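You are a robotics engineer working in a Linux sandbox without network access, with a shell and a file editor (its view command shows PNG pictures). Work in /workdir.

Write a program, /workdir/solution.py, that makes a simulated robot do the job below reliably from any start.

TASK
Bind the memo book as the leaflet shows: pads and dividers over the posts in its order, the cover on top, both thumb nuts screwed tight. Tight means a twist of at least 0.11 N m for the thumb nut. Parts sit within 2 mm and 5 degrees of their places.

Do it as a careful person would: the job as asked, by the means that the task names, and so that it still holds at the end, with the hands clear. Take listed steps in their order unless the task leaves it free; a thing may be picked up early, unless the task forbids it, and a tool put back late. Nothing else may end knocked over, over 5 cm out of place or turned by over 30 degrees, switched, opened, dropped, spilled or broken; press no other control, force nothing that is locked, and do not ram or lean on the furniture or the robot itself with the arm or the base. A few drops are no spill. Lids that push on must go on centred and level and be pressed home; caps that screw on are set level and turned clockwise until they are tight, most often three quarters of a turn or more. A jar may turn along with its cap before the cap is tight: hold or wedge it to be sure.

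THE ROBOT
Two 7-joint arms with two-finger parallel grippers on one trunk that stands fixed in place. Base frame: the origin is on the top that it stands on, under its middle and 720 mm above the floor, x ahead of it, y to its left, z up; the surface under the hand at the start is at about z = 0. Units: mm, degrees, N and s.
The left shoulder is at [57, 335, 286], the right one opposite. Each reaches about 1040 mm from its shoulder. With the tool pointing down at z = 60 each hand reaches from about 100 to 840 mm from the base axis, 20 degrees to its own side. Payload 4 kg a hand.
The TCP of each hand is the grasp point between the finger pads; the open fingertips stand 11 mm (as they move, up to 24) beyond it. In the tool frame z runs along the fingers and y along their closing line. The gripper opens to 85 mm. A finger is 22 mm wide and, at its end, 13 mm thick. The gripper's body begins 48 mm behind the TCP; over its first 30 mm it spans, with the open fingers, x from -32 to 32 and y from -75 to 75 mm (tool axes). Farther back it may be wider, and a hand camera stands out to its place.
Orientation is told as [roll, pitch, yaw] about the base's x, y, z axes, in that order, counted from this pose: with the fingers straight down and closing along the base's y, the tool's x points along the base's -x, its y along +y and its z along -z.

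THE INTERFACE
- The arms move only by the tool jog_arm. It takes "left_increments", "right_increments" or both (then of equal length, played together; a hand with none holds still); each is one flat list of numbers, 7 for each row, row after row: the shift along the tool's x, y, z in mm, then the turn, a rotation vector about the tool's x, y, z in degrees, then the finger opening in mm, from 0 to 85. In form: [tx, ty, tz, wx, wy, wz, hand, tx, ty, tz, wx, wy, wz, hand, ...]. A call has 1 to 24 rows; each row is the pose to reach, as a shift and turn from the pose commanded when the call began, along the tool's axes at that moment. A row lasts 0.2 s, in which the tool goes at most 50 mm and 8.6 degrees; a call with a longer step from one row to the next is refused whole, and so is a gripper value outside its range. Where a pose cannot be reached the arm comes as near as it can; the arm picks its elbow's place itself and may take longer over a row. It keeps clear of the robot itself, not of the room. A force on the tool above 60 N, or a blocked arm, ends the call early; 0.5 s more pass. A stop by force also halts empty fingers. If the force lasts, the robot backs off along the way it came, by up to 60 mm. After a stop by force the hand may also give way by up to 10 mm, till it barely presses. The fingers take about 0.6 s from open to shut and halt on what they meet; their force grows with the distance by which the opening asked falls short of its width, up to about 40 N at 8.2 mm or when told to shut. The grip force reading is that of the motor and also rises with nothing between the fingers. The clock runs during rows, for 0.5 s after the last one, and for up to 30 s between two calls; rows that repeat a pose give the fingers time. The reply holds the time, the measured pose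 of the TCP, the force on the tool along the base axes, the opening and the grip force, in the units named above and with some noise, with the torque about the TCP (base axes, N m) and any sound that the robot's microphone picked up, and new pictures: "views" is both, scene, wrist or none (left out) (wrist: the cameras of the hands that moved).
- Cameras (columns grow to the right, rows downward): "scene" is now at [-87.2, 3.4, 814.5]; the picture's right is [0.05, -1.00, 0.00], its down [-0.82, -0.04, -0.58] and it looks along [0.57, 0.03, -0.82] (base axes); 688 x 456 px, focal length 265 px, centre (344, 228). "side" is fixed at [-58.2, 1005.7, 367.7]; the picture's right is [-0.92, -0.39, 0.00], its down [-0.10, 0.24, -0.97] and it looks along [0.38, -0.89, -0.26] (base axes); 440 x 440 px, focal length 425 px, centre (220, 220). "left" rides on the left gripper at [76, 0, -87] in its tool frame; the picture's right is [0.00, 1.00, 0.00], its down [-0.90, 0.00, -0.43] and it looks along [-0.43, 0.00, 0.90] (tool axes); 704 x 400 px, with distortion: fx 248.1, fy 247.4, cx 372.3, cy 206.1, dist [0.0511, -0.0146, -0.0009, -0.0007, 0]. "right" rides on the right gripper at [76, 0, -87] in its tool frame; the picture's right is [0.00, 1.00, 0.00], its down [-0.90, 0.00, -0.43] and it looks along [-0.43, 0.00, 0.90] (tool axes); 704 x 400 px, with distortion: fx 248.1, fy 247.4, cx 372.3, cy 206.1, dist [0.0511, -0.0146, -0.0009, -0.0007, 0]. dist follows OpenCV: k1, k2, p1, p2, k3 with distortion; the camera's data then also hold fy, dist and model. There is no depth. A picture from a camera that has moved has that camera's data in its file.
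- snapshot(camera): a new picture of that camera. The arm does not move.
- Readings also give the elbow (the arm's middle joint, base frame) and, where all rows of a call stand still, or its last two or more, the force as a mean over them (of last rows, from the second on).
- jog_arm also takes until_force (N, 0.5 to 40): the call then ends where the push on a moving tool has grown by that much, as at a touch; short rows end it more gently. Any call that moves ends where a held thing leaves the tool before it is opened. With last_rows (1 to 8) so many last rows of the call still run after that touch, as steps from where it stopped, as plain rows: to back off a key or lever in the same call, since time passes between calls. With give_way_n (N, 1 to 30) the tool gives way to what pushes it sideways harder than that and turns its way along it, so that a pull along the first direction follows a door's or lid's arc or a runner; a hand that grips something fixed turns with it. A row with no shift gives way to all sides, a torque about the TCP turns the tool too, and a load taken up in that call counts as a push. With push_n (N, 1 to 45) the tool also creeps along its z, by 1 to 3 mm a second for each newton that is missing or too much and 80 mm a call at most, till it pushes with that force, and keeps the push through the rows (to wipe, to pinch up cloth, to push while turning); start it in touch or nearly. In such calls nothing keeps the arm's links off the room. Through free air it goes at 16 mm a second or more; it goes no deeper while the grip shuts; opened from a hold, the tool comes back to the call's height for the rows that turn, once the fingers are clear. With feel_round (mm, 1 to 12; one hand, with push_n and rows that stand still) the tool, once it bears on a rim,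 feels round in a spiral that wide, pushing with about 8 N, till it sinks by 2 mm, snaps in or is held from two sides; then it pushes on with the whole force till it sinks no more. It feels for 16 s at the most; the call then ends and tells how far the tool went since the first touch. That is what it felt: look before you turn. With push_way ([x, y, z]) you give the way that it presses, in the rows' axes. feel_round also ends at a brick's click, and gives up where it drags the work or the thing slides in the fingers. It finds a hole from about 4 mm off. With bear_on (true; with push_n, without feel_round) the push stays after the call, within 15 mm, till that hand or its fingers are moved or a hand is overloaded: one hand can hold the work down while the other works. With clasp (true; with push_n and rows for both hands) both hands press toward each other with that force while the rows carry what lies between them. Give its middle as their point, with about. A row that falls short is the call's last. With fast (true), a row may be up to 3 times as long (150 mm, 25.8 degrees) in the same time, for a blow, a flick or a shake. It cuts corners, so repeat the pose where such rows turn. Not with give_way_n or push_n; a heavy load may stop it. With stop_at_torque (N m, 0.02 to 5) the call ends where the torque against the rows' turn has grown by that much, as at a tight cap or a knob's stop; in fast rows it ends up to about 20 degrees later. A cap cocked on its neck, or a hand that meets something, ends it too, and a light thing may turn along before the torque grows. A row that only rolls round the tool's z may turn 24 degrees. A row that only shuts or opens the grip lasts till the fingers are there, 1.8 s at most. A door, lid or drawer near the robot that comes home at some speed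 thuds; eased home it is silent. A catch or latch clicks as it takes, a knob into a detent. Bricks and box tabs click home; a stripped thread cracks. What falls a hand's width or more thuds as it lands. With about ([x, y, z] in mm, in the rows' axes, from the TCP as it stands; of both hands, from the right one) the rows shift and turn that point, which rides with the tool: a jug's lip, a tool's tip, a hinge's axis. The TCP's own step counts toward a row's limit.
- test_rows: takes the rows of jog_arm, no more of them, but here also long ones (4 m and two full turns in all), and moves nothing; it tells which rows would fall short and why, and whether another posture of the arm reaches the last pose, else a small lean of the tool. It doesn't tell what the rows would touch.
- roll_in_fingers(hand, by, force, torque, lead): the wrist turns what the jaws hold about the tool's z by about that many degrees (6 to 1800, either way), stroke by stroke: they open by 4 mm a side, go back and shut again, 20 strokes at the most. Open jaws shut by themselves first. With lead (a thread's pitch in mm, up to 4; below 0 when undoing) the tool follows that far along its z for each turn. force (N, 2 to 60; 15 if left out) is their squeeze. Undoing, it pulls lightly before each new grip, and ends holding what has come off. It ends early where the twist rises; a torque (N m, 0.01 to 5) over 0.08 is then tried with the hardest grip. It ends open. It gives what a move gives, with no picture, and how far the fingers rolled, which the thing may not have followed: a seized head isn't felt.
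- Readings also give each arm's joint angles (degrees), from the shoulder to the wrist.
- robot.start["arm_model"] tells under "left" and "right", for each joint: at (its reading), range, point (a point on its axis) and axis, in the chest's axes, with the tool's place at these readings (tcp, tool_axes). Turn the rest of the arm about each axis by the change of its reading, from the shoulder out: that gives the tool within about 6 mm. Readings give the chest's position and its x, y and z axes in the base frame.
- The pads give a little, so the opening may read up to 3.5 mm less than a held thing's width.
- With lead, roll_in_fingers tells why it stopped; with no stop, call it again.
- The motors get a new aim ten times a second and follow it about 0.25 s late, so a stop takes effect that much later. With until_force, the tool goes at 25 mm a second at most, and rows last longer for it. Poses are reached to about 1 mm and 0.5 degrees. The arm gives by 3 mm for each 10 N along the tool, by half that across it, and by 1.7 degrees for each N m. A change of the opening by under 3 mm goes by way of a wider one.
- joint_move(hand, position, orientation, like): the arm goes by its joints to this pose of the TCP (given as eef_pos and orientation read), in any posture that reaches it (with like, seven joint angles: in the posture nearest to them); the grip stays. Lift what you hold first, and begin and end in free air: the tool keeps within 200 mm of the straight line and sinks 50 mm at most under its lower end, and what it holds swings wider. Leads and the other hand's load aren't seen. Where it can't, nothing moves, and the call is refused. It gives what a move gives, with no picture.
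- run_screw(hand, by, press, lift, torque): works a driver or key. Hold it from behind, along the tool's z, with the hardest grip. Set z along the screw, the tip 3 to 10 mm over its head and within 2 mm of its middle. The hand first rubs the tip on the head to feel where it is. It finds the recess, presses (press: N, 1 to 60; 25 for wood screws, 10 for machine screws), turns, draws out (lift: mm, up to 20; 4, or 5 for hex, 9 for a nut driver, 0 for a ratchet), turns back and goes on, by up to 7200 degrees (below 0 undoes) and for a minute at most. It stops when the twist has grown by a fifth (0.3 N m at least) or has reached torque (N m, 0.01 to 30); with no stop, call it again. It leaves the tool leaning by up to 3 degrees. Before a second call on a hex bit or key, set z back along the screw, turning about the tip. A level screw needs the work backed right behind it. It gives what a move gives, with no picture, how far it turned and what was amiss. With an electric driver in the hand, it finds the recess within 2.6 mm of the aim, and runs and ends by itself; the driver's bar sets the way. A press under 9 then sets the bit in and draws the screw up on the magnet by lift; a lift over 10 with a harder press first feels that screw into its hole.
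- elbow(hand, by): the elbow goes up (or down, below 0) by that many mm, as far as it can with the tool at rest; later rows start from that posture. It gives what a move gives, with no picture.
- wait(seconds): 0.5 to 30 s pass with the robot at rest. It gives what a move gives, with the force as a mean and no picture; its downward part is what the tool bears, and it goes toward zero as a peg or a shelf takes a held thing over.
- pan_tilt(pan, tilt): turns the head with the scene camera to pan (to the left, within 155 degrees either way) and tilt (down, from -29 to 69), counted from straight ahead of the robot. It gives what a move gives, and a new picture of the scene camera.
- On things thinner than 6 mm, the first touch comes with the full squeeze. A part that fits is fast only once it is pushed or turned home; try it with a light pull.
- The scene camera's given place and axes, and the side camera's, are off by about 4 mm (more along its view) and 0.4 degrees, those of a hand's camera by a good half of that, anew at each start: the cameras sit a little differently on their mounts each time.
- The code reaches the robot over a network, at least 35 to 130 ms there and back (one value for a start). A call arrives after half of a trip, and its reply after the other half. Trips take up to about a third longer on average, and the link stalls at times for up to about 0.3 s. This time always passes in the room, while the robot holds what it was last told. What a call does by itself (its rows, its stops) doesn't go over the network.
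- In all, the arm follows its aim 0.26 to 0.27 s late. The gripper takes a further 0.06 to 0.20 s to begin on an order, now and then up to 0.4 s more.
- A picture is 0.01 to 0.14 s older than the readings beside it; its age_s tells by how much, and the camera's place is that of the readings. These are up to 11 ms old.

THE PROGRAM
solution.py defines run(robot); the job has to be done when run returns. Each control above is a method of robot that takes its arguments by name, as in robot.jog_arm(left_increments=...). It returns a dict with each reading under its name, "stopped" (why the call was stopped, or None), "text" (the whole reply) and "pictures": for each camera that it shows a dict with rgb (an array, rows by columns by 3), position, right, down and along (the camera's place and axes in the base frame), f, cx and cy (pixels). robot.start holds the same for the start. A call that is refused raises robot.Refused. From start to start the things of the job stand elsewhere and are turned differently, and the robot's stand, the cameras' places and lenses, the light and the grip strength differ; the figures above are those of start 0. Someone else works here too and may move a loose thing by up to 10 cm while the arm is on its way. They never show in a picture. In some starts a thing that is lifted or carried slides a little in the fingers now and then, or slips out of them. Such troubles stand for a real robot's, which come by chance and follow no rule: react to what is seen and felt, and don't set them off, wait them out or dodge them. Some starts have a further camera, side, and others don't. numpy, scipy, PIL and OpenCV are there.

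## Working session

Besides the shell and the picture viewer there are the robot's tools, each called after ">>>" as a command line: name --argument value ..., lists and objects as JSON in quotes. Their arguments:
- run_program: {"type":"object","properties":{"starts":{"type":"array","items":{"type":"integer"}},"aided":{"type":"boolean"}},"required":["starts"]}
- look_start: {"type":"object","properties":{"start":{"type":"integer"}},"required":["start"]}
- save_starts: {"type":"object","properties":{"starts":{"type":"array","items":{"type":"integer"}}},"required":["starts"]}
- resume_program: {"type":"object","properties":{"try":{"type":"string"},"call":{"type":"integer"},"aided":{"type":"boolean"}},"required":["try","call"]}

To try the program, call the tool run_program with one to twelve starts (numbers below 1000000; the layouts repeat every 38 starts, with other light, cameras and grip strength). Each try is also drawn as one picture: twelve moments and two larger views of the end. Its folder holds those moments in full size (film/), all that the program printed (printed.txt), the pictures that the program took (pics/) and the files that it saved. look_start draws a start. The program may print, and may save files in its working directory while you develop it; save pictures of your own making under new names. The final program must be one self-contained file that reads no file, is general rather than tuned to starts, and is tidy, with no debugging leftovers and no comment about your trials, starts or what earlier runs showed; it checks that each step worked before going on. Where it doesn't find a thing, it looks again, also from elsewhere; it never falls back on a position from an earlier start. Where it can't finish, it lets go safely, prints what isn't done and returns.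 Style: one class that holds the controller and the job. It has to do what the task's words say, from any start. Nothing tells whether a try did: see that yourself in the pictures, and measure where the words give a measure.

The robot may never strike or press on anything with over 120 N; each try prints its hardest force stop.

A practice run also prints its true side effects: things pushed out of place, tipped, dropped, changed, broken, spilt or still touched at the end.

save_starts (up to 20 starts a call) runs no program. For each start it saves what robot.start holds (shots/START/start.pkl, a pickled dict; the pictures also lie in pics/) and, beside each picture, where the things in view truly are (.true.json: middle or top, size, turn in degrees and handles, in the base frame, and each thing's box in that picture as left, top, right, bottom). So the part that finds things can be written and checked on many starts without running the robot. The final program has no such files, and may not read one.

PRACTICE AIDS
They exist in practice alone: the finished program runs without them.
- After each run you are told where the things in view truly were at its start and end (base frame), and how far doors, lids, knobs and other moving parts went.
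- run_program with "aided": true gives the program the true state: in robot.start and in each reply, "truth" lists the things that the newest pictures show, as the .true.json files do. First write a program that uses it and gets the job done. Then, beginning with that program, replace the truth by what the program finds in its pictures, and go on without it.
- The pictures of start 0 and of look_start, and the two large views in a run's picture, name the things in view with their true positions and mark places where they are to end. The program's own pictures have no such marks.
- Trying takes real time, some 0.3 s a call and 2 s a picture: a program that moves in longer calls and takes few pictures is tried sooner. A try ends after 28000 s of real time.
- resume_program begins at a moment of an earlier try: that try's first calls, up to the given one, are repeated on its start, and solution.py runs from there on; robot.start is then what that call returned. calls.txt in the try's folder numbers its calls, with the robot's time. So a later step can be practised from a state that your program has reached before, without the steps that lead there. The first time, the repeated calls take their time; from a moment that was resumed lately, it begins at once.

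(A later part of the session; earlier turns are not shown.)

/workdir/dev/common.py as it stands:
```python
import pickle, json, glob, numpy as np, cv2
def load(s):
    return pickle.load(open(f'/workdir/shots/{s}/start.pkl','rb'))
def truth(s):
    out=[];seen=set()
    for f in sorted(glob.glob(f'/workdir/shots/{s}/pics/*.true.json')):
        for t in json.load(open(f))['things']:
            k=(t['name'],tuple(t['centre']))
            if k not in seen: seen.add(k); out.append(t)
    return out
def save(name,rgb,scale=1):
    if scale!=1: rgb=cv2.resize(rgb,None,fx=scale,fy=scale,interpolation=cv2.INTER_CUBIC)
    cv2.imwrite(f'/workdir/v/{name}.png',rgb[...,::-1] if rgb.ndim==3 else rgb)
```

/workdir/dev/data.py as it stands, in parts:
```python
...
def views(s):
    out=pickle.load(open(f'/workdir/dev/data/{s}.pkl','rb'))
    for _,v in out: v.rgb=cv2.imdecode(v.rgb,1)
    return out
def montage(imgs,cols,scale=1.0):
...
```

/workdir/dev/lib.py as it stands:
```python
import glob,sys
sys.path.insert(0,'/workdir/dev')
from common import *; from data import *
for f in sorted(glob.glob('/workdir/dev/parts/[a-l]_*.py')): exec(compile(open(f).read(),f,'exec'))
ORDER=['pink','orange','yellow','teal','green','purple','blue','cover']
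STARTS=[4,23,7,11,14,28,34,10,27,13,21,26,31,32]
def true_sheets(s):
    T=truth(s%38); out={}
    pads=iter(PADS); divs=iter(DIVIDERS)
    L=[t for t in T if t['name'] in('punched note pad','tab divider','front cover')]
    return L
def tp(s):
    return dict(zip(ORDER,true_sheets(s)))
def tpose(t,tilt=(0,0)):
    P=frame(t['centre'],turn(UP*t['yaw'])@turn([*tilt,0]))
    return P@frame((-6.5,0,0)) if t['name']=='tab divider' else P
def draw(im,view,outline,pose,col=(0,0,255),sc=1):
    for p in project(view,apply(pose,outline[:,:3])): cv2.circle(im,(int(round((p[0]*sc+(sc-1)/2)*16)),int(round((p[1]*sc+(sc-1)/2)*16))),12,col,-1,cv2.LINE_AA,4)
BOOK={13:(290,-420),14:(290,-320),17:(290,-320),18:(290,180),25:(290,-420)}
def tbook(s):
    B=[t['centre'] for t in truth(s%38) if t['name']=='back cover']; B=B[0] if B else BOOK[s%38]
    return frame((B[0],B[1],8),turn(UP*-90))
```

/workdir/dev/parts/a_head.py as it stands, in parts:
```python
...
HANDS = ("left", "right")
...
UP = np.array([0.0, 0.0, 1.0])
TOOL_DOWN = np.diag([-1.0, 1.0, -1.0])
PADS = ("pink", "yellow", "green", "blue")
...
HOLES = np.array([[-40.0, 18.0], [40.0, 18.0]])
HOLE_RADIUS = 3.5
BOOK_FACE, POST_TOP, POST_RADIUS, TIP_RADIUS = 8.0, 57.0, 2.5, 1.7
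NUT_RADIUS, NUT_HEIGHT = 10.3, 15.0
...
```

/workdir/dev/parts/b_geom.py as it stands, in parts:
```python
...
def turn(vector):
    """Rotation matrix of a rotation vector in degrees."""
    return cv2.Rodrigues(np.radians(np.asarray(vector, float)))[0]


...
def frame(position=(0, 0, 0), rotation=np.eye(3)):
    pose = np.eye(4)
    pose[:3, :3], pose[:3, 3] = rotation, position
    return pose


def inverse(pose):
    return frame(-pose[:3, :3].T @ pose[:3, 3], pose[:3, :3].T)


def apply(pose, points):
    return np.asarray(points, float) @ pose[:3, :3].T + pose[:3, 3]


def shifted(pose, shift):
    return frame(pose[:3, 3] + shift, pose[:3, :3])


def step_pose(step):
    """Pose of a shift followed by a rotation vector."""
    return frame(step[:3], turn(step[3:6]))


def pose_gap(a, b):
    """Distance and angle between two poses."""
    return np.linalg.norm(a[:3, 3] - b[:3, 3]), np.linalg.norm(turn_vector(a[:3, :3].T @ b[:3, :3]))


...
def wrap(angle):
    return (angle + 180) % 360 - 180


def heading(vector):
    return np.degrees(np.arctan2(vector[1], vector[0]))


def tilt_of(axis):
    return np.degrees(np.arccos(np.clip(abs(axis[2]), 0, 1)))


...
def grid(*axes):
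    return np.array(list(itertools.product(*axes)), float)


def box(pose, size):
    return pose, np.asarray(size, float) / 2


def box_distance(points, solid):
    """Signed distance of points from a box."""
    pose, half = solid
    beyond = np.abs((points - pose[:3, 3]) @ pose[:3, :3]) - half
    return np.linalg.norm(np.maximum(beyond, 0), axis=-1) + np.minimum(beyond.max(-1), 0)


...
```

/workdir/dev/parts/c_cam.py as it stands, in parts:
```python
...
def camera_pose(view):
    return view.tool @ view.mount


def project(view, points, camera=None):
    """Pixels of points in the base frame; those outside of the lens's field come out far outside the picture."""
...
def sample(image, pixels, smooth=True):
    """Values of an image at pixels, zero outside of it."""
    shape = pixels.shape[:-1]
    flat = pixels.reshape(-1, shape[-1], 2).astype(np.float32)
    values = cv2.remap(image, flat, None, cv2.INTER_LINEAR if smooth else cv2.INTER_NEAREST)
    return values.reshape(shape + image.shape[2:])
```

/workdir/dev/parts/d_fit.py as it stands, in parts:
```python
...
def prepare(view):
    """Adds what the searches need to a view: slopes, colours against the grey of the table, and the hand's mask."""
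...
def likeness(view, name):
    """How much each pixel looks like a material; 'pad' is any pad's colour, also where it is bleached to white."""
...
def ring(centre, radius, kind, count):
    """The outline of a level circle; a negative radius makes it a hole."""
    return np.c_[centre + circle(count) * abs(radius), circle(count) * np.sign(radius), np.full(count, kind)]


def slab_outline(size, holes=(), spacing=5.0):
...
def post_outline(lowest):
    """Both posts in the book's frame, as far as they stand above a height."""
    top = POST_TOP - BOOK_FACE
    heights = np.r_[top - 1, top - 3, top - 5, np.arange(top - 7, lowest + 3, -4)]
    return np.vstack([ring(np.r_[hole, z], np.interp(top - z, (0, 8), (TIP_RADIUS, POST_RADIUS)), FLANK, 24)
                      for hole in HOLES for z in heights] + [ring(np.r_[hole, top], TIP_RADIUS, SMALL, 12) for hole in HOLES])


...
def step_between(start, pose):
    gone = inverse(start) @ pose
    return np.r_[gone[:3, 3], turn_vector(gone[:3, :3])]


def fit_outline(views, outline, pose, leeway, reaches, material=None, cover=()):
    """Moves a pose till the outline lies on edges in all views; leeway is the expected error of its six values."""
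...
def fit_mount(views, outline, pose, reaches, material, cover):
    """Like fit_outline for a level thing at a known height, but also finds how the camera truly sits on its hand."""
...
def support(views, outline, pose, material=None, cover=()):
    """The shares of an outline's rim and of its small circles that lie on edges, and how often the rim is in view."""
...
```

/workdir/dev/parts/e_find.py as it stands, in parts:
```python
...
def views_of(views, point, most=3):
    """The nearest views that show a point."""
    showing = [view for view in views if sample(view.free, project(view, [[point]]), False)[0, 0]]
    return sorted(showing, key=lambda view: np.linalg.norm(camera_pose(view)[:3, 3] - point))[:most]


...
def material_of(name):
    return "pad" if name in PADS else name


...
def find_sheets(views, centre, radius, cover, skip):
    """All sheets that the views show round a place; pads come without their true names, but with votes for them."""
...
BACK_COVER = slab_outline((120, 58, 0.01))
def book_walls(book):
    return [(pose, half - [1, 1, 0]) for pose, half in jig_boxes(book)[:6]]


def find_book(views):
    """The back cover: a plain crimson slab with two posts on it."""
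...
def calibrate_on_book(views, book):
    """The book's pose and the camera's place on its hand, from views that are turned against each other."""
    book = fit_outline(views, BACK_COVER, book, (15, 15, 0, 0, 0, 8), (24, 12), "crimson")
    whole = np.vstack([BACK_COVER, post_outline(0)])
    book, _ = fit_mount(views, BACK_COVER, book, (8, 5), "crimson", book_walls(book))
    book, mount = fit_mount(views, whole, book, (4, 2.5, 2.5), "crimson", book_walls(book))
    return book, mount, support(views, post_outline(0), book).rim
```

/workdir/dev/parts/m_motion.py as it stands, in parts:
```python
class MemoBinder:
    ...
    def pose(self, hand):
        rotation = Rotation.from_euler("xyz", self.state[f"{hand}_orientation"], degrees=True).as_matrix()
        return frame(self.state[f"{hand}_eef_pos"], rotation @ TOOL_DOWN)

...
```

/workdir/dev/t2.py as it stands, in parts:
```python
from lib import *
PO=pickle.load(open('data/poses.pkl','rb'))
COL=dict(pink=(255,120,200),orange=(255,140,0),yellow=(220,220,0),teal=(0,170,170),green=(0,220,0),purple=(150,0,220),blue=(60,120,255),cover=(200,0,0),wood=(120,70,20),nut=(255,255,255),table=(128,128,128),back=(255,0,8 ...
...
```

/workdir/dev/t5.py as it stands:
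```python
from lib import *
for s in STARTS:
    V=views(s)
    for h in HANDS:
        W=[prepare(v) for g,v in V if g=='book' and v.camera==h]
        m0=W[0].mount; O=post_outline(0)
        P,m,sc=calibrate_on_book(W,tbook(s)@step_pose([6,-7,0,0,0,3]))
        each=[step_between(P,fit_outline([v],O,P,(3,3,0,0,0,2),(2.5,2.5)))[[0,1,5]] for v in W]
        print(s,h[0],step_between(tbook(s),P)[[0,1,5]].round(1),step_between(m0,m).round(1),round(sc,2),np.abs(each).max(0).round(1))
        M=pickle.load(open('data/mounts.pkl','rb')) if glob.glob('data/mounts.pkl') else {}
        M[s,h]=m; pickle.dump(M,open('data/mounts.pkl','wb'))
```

```bash
cd /workdir/dev; ls ../runs/008_start7/pics | head -5; cat ../runs/008_start7/pics/$(ls ../runs/008_start7/pics | grep 'right.json' | sed -n 5p); cat > t6.py <<'E'
from lib import *
import json
R={0:[],1:[]}
for s in STARTS[2:]:
    V=views(s)
    for h in HANDS:
        J=[json.load(open(f)) for f in sorted(glob.glob(f'../runs/008_start{s}/pics/*_{h}.json'))]
        C=[frame(j['position'],Rotation.from_matrix(np.array([j['right'],j['down'],j['along']]).T).as_matrix()) for j in J]
        W=[prepare(v) for g,v in V if g=='book' and v.camera==h]; m0=W[0].mount; out=[]
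        for mode in (0,1):
            for v in W:
                v.mount=m0
                if mode:
                    k=np.argmin([sum(pose_gap(c,camera_pose(v))) for c in C]); d=step_between(camera_pose(v),C[k]); v.tool=C[k]@inverse(m0); out.append((d[:3].round(1),J[k].get('age_s')))
            O=post_outline(0)
            P,m,sc=calibrate_on_book(W,tbook(s)@step_pose([6,-7,0,0,0,3]))
            A=np.vstack([O,BACK_COVER])
            each=np.array([step_between(P,fit_outline([v],A,P,(3,3,0,0,0,2),(2.5,2.5),'crimson',book_walls(P)))[[0,1,5]] for v in W])
            R[mode].append(each)
        if s in(7,21,27): print(s,h,out,R[0][-1].round(1).tolist())
for m in R: print(m,np.sqrt((np.vstack(R[m])**2).mean(0)),np.abs(np.vstack(R[m])).max(0))
E
python t6.py
```

```text
000_left.json
000_left.png
000_right.json
000_right.png
000_scene.json
{"position": [290.8, 17.8, 195.1], "right": [-1.0, 0.0036, 0.0012], "down": [0.0038, 0.903, 0.4298], "along": [0.0005, 0.4298, -0.903], "f": 248.1, "cx": 372.3, "cy": 206.1, "fy": 247.4, "dist": [0.0511, -0.0146, -0.0009, -0.0007, 0], "model": "radial", "age_s": 0.027}7 left [(array([-0.3,  0.4,  0.2]), 0.046), (array([-1. , -0.2,  0.1]), 0.031), (array([-1.1,  0.1,  0.2]), 0.036)] [[0.0, 0.1, 0.1], [-0.0, -0.0, 0.0], [0.0, -0.0, -0.0]]
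7 right [(array([0.6, 0.2, 0.4]), 0.027), (array([0.5, 0.4, 0.1]), 0.034), (array([-0.2,  0.6,  0.2]), 0.029)] [[0.1, -0.1, 0.1], [0.0, 0.1, 0.0], [0.0, -0.0, 0.1]]
27 left [(array([-0.5, -0.7, -0.5]), 0.023), (array([ 0.2, -1.5, -0.8]), 0.016), (array([ 0.7, -0.7, -0.4]), 0.019)] [[0.0, 0.3, -0.0], [0.1, -0.1, 0.1], [-0.1, 0.5, -0.6]]
27 right [(array([0.1, 0.4, 0.2]), 0.043), (array([-0.3,  0.4, -0.1]), 0.013), (array([-0.4, -0.4,  0.2]), 0.016)] [[0.1, -0.1, -0.0], [-0.3, -0.0, -0.0], [0.0, 0.3, -0.2]]
21 left [(array([ 0.3, -0.8, -0.3]), 0.044), (array([ 0.9, -1. , -0.3]), 0.052), (array([ 1. ,  0.2, -0. ]), 0.026)] [[0.0, 0.2, 0.3], [0.2, 0.0, 0.0], [0.0, -0.1, -0.3]]
21 right [(array([-0.5,  0.3,  0.1]), 0.04), (array([-0.3,  0.8,  0.7]), 0.025), (array([-0.2, -0.1, -0. ]), 0.046)] [[-0.2, 0.0, 0.2], [0.1, 0.0, 0.2], [-0.0, -0.1, -0.2]]
0 [0.17208254 0.13598133 0.19615459] [0.85725178 0.48399415 0.56066589]
1 [0.1396192  0.16607446 0.20655641] [0.52744651 0.72821519 0.76000055]
```

```bash
cd /workdir/dev; cat > t6.py <<'E'
from lib import *
D=[]
for s in STARTS:
    V=views(s)
    for h in HANDS:
        W=[prepare(v) for g,v in V if g=='book' and v.camera==h]; m0=W[0].mount
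        P,m,sc=calibrate_on_book(W,tbook(s)@step_pose([6,-7,0,0,0,3])); D.append((s,W,m0,m,P))
def posts(tip,rad,taper,top,lowest=0):
    heights = np.r_[top - 1, top - 3, top - 5, np.arange(top - 7, lowest + 3, -4)]
    return np.vstack([ring(np.r_[hole, z], np.interp(top - z, (0, taper), (tip, rad)), FLANK, 24) for hole in HOLES for z in heights] + [ring(np.r_[hole, top], tip, SMALL, 12) for hole in HOLES])
def trial(name,O,back):
    E=[];R=[];S=[];MM=[]
    for s,W,m0,m,P in D:
        for v in W: v.mount=m
        A=O if back is None else np.vstack([O,back])
        Q,m2=fit_mount(W,A,P,(2.5,2.5,2.5),'crimson',book_walls(P))
        E.append(step_between(tbook(s),Q)[[0,1,5]]); MM.append(step_between(m0,m2))
        R+=[step_between(Q,fit_outline([v],O,Q,(3,3,0,0,0,2),(2.5,2.5)))[[0,1,5]] for v in W]; S.append(support(W,O,Q).rim)
    f=lambda x:(np.sqrt(np.mean(np.square(x),0)).round(2),np.abs(x).max(0).round(1))
    print(name,*f(E),*f(R),np.mean(S).round(3),np.mean(MM,0).round(1))
O=post_outline(0)
trial('base',O,BACK_COVER); trial('posts',O,None); trial('sparse3',O,slab_outline((120,58,3),spacing=15)-[0,0,1.5,0,0,0,0])
trial('full3',O,slab_outline((120,58,3))-[0,0,1.5,0,0,0,0])
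for a in [(1.4,2.5,8,49),(2,2.5,8,49),(1.7,2.3,8,49),(1.7,2.7,8,49),(1.7,2.5,5,49),(1.7,2.5,8,48),(1.7,2.5,8,50)]: trial(a,posts(*a),None)
E
python t6.py
```

```text
base [0.37 0.37 0.2 ] [1.5 1.1 0.6] [0.32 0.21 0.27] [1.2 0.5 0.7] 0.81 [ 0.6  0.3  0.1 -0.2  0.  -0. ]
posts [0.31 0.26 0.23] [1.2 1.  0.6] [0.17 0.15 0.23] [0.5 0.4 0.7] 0.81 [ 0.5  0.2  0.5 -0.2  0.   0. ]
sparse3 [0.29 0.3  0.22] [1.1 1.  0.7] [0.21 0.16 0.25] [1.  0.5 0.7] 0.81 [ 0.5  0.1  0.2 -0.2  0.   0. ]
full3 [0.37 0.37 0.18] [1.5 1.1 0.5] [0.34 0.22 0.29] [1.4 0.6 0.8] 0.811 [ 0.6  0.4  0.1 -0.2  0.   0. ]
(1.4, 2.5, 8, 49) [0.31 0.23 0.22] [1.  0.8 0.6] [0.14 0.12 0.19] [0.5 0.5 0.6] 0.803 [ 0.4  0.3  0.6 -0.1  0.1  0. ]
(2, 2.5, 8, 49) [0.28 0.34 0.36] [1.2 1.5 0.9] [0.21 0.18 0.24] [0.8 0.7 0.7] 0.819 [ 0.5  0.3  0.3 -0.2  0.   0. ]
(1.7, 2.3, 8, 49) [0.36 0.26 0.24] [1.3 1.  0.5] [0.17 0.14 0.21] [0.6 0.5 0.6] 0.812 [ 0.5  0.2  0.6 -0.2  0.1  0. ]
(1.7, 2.7, 8, 49) [0.27 0.3  0.23] [1.3 1.1 0.6] [0.15 0.14 0.24] [0.4 0.4 0.6] 0.789 [ 0.6  0.3  0.3 -0.1 -0.  -0. ]
(1.7, 2.5, 5, 49) [0.27 0.28 0.21] [1.1 1.1 0.6] [0.15 0.13 0.21] [0.4 0.5 0.6] 0.819 [ 0.5  0.2  0.5 -0.1  0.   0. ]
(1.7, 2.5, 8, 48) [0.38 0.26 0.23] [1.5 1.  0.7] [0.17 0.15 0.23] [0.7 0.5 0.7] 0.81 [ 0.5 -0.2  1.4 -0.2  0.   0. ]
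(1.7, 2.5, 8, 50) [0.22 0.27 0.23] [0.8 1.1 0.7] [0.17 0.14 0.23] [0.6 0.4 0.7] 0.811 [ 0.5  0.6 -0.5 -0.2  0.   0. ]
```

```bash
cd /workdir/dev; python - <<'E'
s=open('parts/a_head.py').read()
s=s.replace("8.0, 57.0, 2.5, 1.7","8.0, 57.0, 2.5, 1.5")
open('parts/a_head.py','w').write(s)
s=open('parts/d_fit.py').read()
s=s.replace("(0, 8), (TIP_RADIUS","(0, 6), (TIP_RADIUS")
open('parts/d_fit.py','w').write(s)
s=open('parts/e_find.py').read()
s=s.replace('''    whole = np.vstack([BACK_COVER, post_outline(0)])
    book, _ = fit_mount(views, BACK_COVER, book, (8, 5), "crimson", book_walls(book))
    book, mount = fit_mount(views, whole, book, (4, 2.5, 2.5), "crimson", book_walls(book))
    return book, mount, support(views, post_outline(0), book).rim
''','''    posts = post_outline(0)
    for outline, reaches in ((BACK_COVER, (8, 5)), (np.vstack([BACK_COVER, posts]), (4, 2.5)), (posts, (2.5, 2.5))):
        book, mount = fit_mount(views, outline, book, reaches, "crimson", book_walls(book))
    return book, mount, support(views, posts, book).rim
''')
open('parts/e_find.py','w').write(s)
E
python t5.py | awk '{print}' | head -0; python t5.py >/dev/null
cat >> lib.py <<'E'
def start_views(s):
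    d=load(s); out=[]
    for cam,p in d['pictures'].items():
        if cam=='side': continue
        lens=np.array([[p["f"],0,p["cx"]],[0,p.get("fy",p["f"]),p["cy"]],[0,0,1]])
        C=frame(p['position'],Rotation.from_matrix(np.array([p['right'],p['down'],p['along']]).T).as_matrix())
        v=SimpleNamespace(rgb=np.ascontiguousarray(p['rgb']),lens=lens,camera=cam,dist=np.array(p.get('dist',np.zeros(5)),float),tool=C,mount=np.eye(4),opening=None)
        if cam in HANDS:
            v.tool=frame(d[cam+'_eef_pos'],Rotation.from_euler('xyz',d[cam+'_orientation'],degrees=True).as_matrix()@TOOL_DOWN); v.mount=inverse(v.tool)@C; v.opening=85
        out.append(prepare(v))
    return out
def cviews(s):
    M=pickle.load(open('/workdir/dev/data/mounts.pkl','rb')); V=views(s)
    for g,v in V:
        if v.camera in HANDS: v.mount=M[s,v.camera]
        prepare(v)
    return V
def troom(s):
    t=[t for t in truth(s%38) if t['name']=='leaflet']; B=tbook(s); bench=B@frame((0,0,-8),turn(UP*90))
    L=frame((*t[0]['centre'][:2],0),turn(UP*(t[0]['yaw']+90)))@frame((-117.5,0,0)) if t else bench@frame((185,0,0))
    card=frame(rotation=turn([0,37.4,0]))
    return L,[box(L@card@frame((5,0,150)),(10,426,304)),box(bench@frame((198,610,0))@card@frame((5,0,160)),(10,226,324))]
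E
cat > t7.py <<'E'
from lib import *
import time
for s in range(38):
    V=start_views(s); t0=time.time(); b=find_book(V)
    e=step_between(tbook(s),b.pose)[[0,1,5]].round(0) if b.score else None
    print(s,round(b.score,2),e,end=' | ')
print(time.time()-t0)
E
python t7.py
```

```text
0 0.8 [ 1.  1. -0.] | 1 0.74 [-4.  5.  1.] | 2 0.75 [ 1.  1. -1.] | 3 0.66 [ 0. -1. -3.] | 4 0.73 [ 4. -0.  1.] | 5 0.79 [-2.  1. -0.] | 6 0.78 [ 2. -2.  0.] | 7 0.75 [-2.  2.  3.] | 8 0.64 [ 4. 10.  0.] | 9 0.71 [ 7. 11. -0.] | 10 0.71 [ 4.  4. -1.] | 11 0.68 [-2. -5.  1.] | 12 0.69 [ 2.  6. -0.] | 13 0.71 [ 2. -6.  0.] | 14 0.72 [-1. -6. -4.] | 15 0.75 [1. 1. 2.] | 16 0.66 [-5.  2.  0.] | 17 0.6 [-1.  2. -3.] | 18 0.77 [ 2. -0.  0.] | 19 0.69 [-5.  3.  1.] | 20 0.64 [ 1. -3. -0.] | 21 0.68 [ 5.  3. -0.] | 22 0.68 [-2.  4.  1.] | 23 0.73 [-7.  2.  2.] | 24 0.6 [ 0. 10.  0.] | 25 0.66 [-1. -1. -0.] | 26 0.8 [-0.  0. -0.] | 27 0.66 [ 6. -2.  1.] | 28 0.75 [-7.  0. -0.] | 29 0.73 [-2. -2.  0.] | 30 0.73 [-2. -2.  0.] | 31 0.76 [-4. -3. -0.] | 32 0.81 [-3. -2. -0.] | 33 0.75 [ 5. -0. -3.] | 34 0.69 [-2.  2.  1.] | 35 0.72 [-2.  3.  2.] | 36 0.69 [-1.  5. -0.] | 37 0.79 [ 4.  2. -0.] | 0.6147193908691406
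```

```bash
cd /workdir/dev; cat > t7.py <<'E'
from lib import *
out=[]
for s in range(38):
    V=start_views(s)
    for v in V:
        px=project(v,apply(tbook(s),grid((-75,75),(-45,45),(0,))))
        cv2.fillConvexPoly(v.free,cv2.convexHull(px.astype(np.int32)),0)
    out.append(round(float(find_book(V).score),2))
print(out)
E
python t7.py; cat > t8.py <<'E'
from lib import *
import time
PO=pickle.load(open('data/poses.pkl','rb'))
for s in [int(a) for a in sys.argv[1:]] or STARTS:
    V=cviews(s); B=tbook(s); L,cover=troom(s)
    skip=lambda p:(box_distance(p*[1,1,0],box(shifted(B,-UP*8),(128,66,10)))<0)|(np.abs(p[...,1]-B[1,3])>515)|(p[...,0]<B[0,3]-350)|(p[...,0]>B[0,3]+440)
    W=[v for g,v in V if g in('survey','book')]; t0=time.time()
    F=find_sheets(W,B[:3,3],480,cover,skip); T=tp(s); msg=[]
    for f in F:
        n=min(T,key=lambda n:np.linalg.norm(tpose(T[n])[:3,3]-f.pose[:3,3])+1000*(material_of(n)!=material_of(f.name)))
        e=f.pose[:3,3]-tpose(T[n])[:3,3]; ye=wrap(heading(f.pose[:,0])-T[n]['yaw']); te=tilt_of(f.pose[:,2])-T[n]['tilt']
        bad=np.linalg.norm(e)>3 or abs(ye)>2 or abs(te)>3
        vote='' if f.name not in PADS else (f'v{f.votes[PADS.index(n)]:.2f}/{np.delete(f.votes,PADS.index(n)).max():.2f}')
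        msg.append(f'{n[:3]} {f.score:.2f} {vote}'+(f' BAD{e.round(0)} {ye:.0f} {te:.0f} open{f.open_share:.1f}' if bad else ''))
    print(s,len(F),f'{time.time()-t0:.1f}s',' | '.join(msg))
E
python t8.py
```

```text
[0.05, 0.11, 0.29, 0.1, 0.15, 0.2, 0.28, 0.07, 0.06, 0.15, 0.0, 0.06, 0.24, 0.03, 0.04, 0.11, 0.22, 0.11, 0.12, 0.14, 0.26, 0.15, 0.0, 0.11, 0.03, 0.1, 0.31, 0.05, 0.15, 0.06, 0.17, 0.21, 0.09, 0.16, 0.07, 0.05, 0.05, 0.08]
4 8 4.6s yel 0.95 v2.46/1.95 | gre 0.89 v0.67/0.00 | blu 0.87 v1.87/0.00 | pin 0.87 v2.30/0.00 | cov 0.91  | ora 0.93  | tea 0.93  | pur 0.93 
23 9 4.6s blu 0.91 v2.60/0.00 | pin 0.91 v0.46/0.00 | gre 0.89 v1.95/0.02 | yel 0.89 v2.53/1.22 | pin 0.49 v0.12/2.93 BAD[ 41.  82. -16.] -88 13 open1.0 | cov 0.78  BAD[ 2.  0. -4.] 0 1 open1.0 | ora 0.45  | tea 0.91  | pur 0.92 
7 8 5.6s blu 0.92 v4.15/0.00 | gre 0.91 v1.09/0.00 | pin 0.89 v0.70/0.00 | yel 0.89 v1.94/0.73 | cov 0.88  | ora 0.82  BAD[-1. -0. -3.] -1 6 open0.6 | tea 0.91  | pur 0.94 
11 8 6.8s pin 0.91 v0.63/0.00 | yel 0.85 v3.58/1.38 | gre 0.83 v1.19/0.05 | blu 0.65 v2.97/0.03 BAD[2. 0. 3.] 0 1 open0.8 | cov 0.90  | ora 0.84  | tea 0.89  BAD[ 1. -1.  3.] -0 2 open1.0 | pur 0.93  BAD[ 1. -1.  5.] -0 1 open1.0
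14 8 5.7s gre 0.91 v0.98/0.03 | yel 0.90 v3.35/1.04 | pin 0.83 v0.88/0.00 | blu 0.83 v2.37/0.00 | cov 0.93  | ora 0.72  | tea 0.91  | pur 0.85 
28 8 5.0s gre 0.92 v2.03/0.03 | blu 0.91 v0.91/0.00 BAD[  9.  -7. -17.] 2 -2 open1.0 | yel 0.89 v3.92/1.23 BAD[1. 1. 3.] -0 1 open0.9 | pin 0.84 v1.45/0.00 BAD[-2. -3.  7.] -1 1 open1.0 | cov 0.81  BAD[ 0. -2.  4.] 1 1 open0.9 | ora 0.88  | tea 0.54  BAD[-2. -0.  7.] -2 6 open0.9 | pur 0.82 
34 8 6.4s blu 0.94 v3.49/0.00 | gre 0.93 v1.69/0.89 | yel 0.76 v0.64/0.36 | pin 0.75 v0.79/1.06 | yel 0.52 v0.00/0.04 BAD[-113.  137.  -15.] -14 0 open1.0 | cov 0.78  BAD[ 2. -0. -3.] -0 1 open1.0 | tea 0.86  | pur 0.90 
10 8 5.7s yel 0.95 v4.43/1.35 | blu 0.88 v2.69/0.00 BAD[ 0. -0.  3.] -0 1 open0.9 | pin 0.83 v2.79/0.00 BAD[ 0. -3.  6.] 1 2 open1.0 | gre 0.53 v3.71/0.01 BAD[ 2.  1. -5.] -1 -0 open1.0 | cov 0.82  BAD[ 4. -0. -1.] -1 -0 open1.0 | ora 0.57  BAD[-0. -1.  5.] 0 1 open1.0 | tea 0.81  | pur 0.82 
27 8 5.8s blu 0.94 v0.14/0.00 | gre 0.72 v1.01/0.41 BAD[-0. -1.  3.] 1 2 open0.8 | yel 0.68 v3.02/0.91 | pin 0.64 v3.87/0.02 | cov 0.74  BAD[ 0. -2.  7.] 0 -0 open0.9 | ora 0.66  | tea 0.73  BAD[-2. -0.  4.] 0 1 open1.0 | pur 0.91  BAD[-2.  1. -0.] -0 3 open0.7
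13 8 6.1s gre 0.82 v0.92/0.15 BAD[-0.  2. -6.] -1 5 open0.8 | yel 0.81 v4.39/1.41 BAD[-1. -1. -3.] 0 3 open1.0 | blu 0.74 v4.20/0.00 BAD[-0. -0. -4.] -0 1 open1.0 | pin 0.60 v1.72/0.00 BAD[-0. -4. 21.] -1 7 open0.9 | cov 0.89  BAD[-3. -2. -0.] -1 2 open1.0 | ora 0.85  BAD[ 2. -1.  1.] -1 7 open0.8 | tea 0.73  BAD[ 0.  1. -7.] 1 4 open0.3 | pur 0.73  BAD[-2.  1. -3.] 0 3 open0.4
21 8 5.1s yel 0.95 v1.74/0.61 BAD[-0. -2. -3.] -0 -1 open0.8 | pin 0.91 v1.75/0.00 | blu 0.86 v3.94/0.00 BAD[1. 2. 3.] 1 -0 open0.9 | gre 0.79 v0.00/0.96 BAD[262.  46.  -6.] 122 9 open1.0 | gre 0.75 v0.64/0.08 BAD[-0. -0. -1.] -1 -5 open0.9 | ora 0.79  | tea 0.79  | pur 0.83 
26 8 4.6s yel 0.94 v2.89/0.90 | blu 0.93 v4.43/0.00 | pin 0.88 v1.12/0.00 | gre 0.83 v2.80/0.00 | cov 0.82  | ora 0.73  | tea 0.94  | pur 0.92 
31 9 4.0s yel 0.96 v4.32/1.48 | pin 0.89 v2.13/0.01 | blu 0.87 v1.28/0.00 BAD[ 4. -1. -6.] 1 -2 open1.0 | gre 0.86 v1.38/0.20 | yel 0.44 v0.00/0.00 BAD[-267.  159.   -8.] 163 19 open1.0 | cov 0.94  | ora 0.90  | tea 0.95  | pur 0.94 
32 9 4.2s pin 0.93 v0.58/0.05 | yel 0.92 v1.49/0.47 | gre 0.91 v1.13/0.12 | blu 0.88 v2.44/0.00 | pin 0.50 v0.05/0.07 BAD[-297.  -45.    6.] 82 -2 open1.0 | cov 0.92  | ora 0.91  | tea 0.93  | pur 0.93 
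```

```bash
cd /workdir/dev; cat > t9.py <<'E'
from lib import *
ims=[]
for s,n,mat in ((34,'orange','orange'),(21,'cover','cover'),(23,'orange','orange'),(21,'orange','orange')):
    V=cviews(s); W=[v for g,v in V if g in('survey','book')]; P=tpose(tp(s)[n])
    for v in views_of(W,P[:3,3],2):
        c=tuple(map(float,project(v,[P[:3,3]])[0]))
        ims+=[cv2.getRectSubPix(v.rgb,(160,160),c),cv2.getRectSubPix((likeness(v,mat)*255).astype(np.uint8),(160,160),c)]
ims=[cv2.resize(i,None,fx=1.5,fy=1.5) for i in ims]
PO=pickle.load(open('data/poses.pkl','rb')); C=[]
for s in (4,11,26,14):
    v=[v for g,v in views(s) if isinstance(g,dict) and g['name']=='front cover'][0]
    C.append(sample(v.rgb,project(v,apply(PO[s,'cover'],np.dstack([*np.meshgrid(np.arange(-60,60,.25),np.arange(30,-30,-.25)),np.full((240,480),1.5)])))))
while len(ims)%8: ims.append(ims[0]*0)
save('a',np.vstack([montage(ims,8),montage(C,4)]))
E
python t9.py
```

```text
(no output)
```

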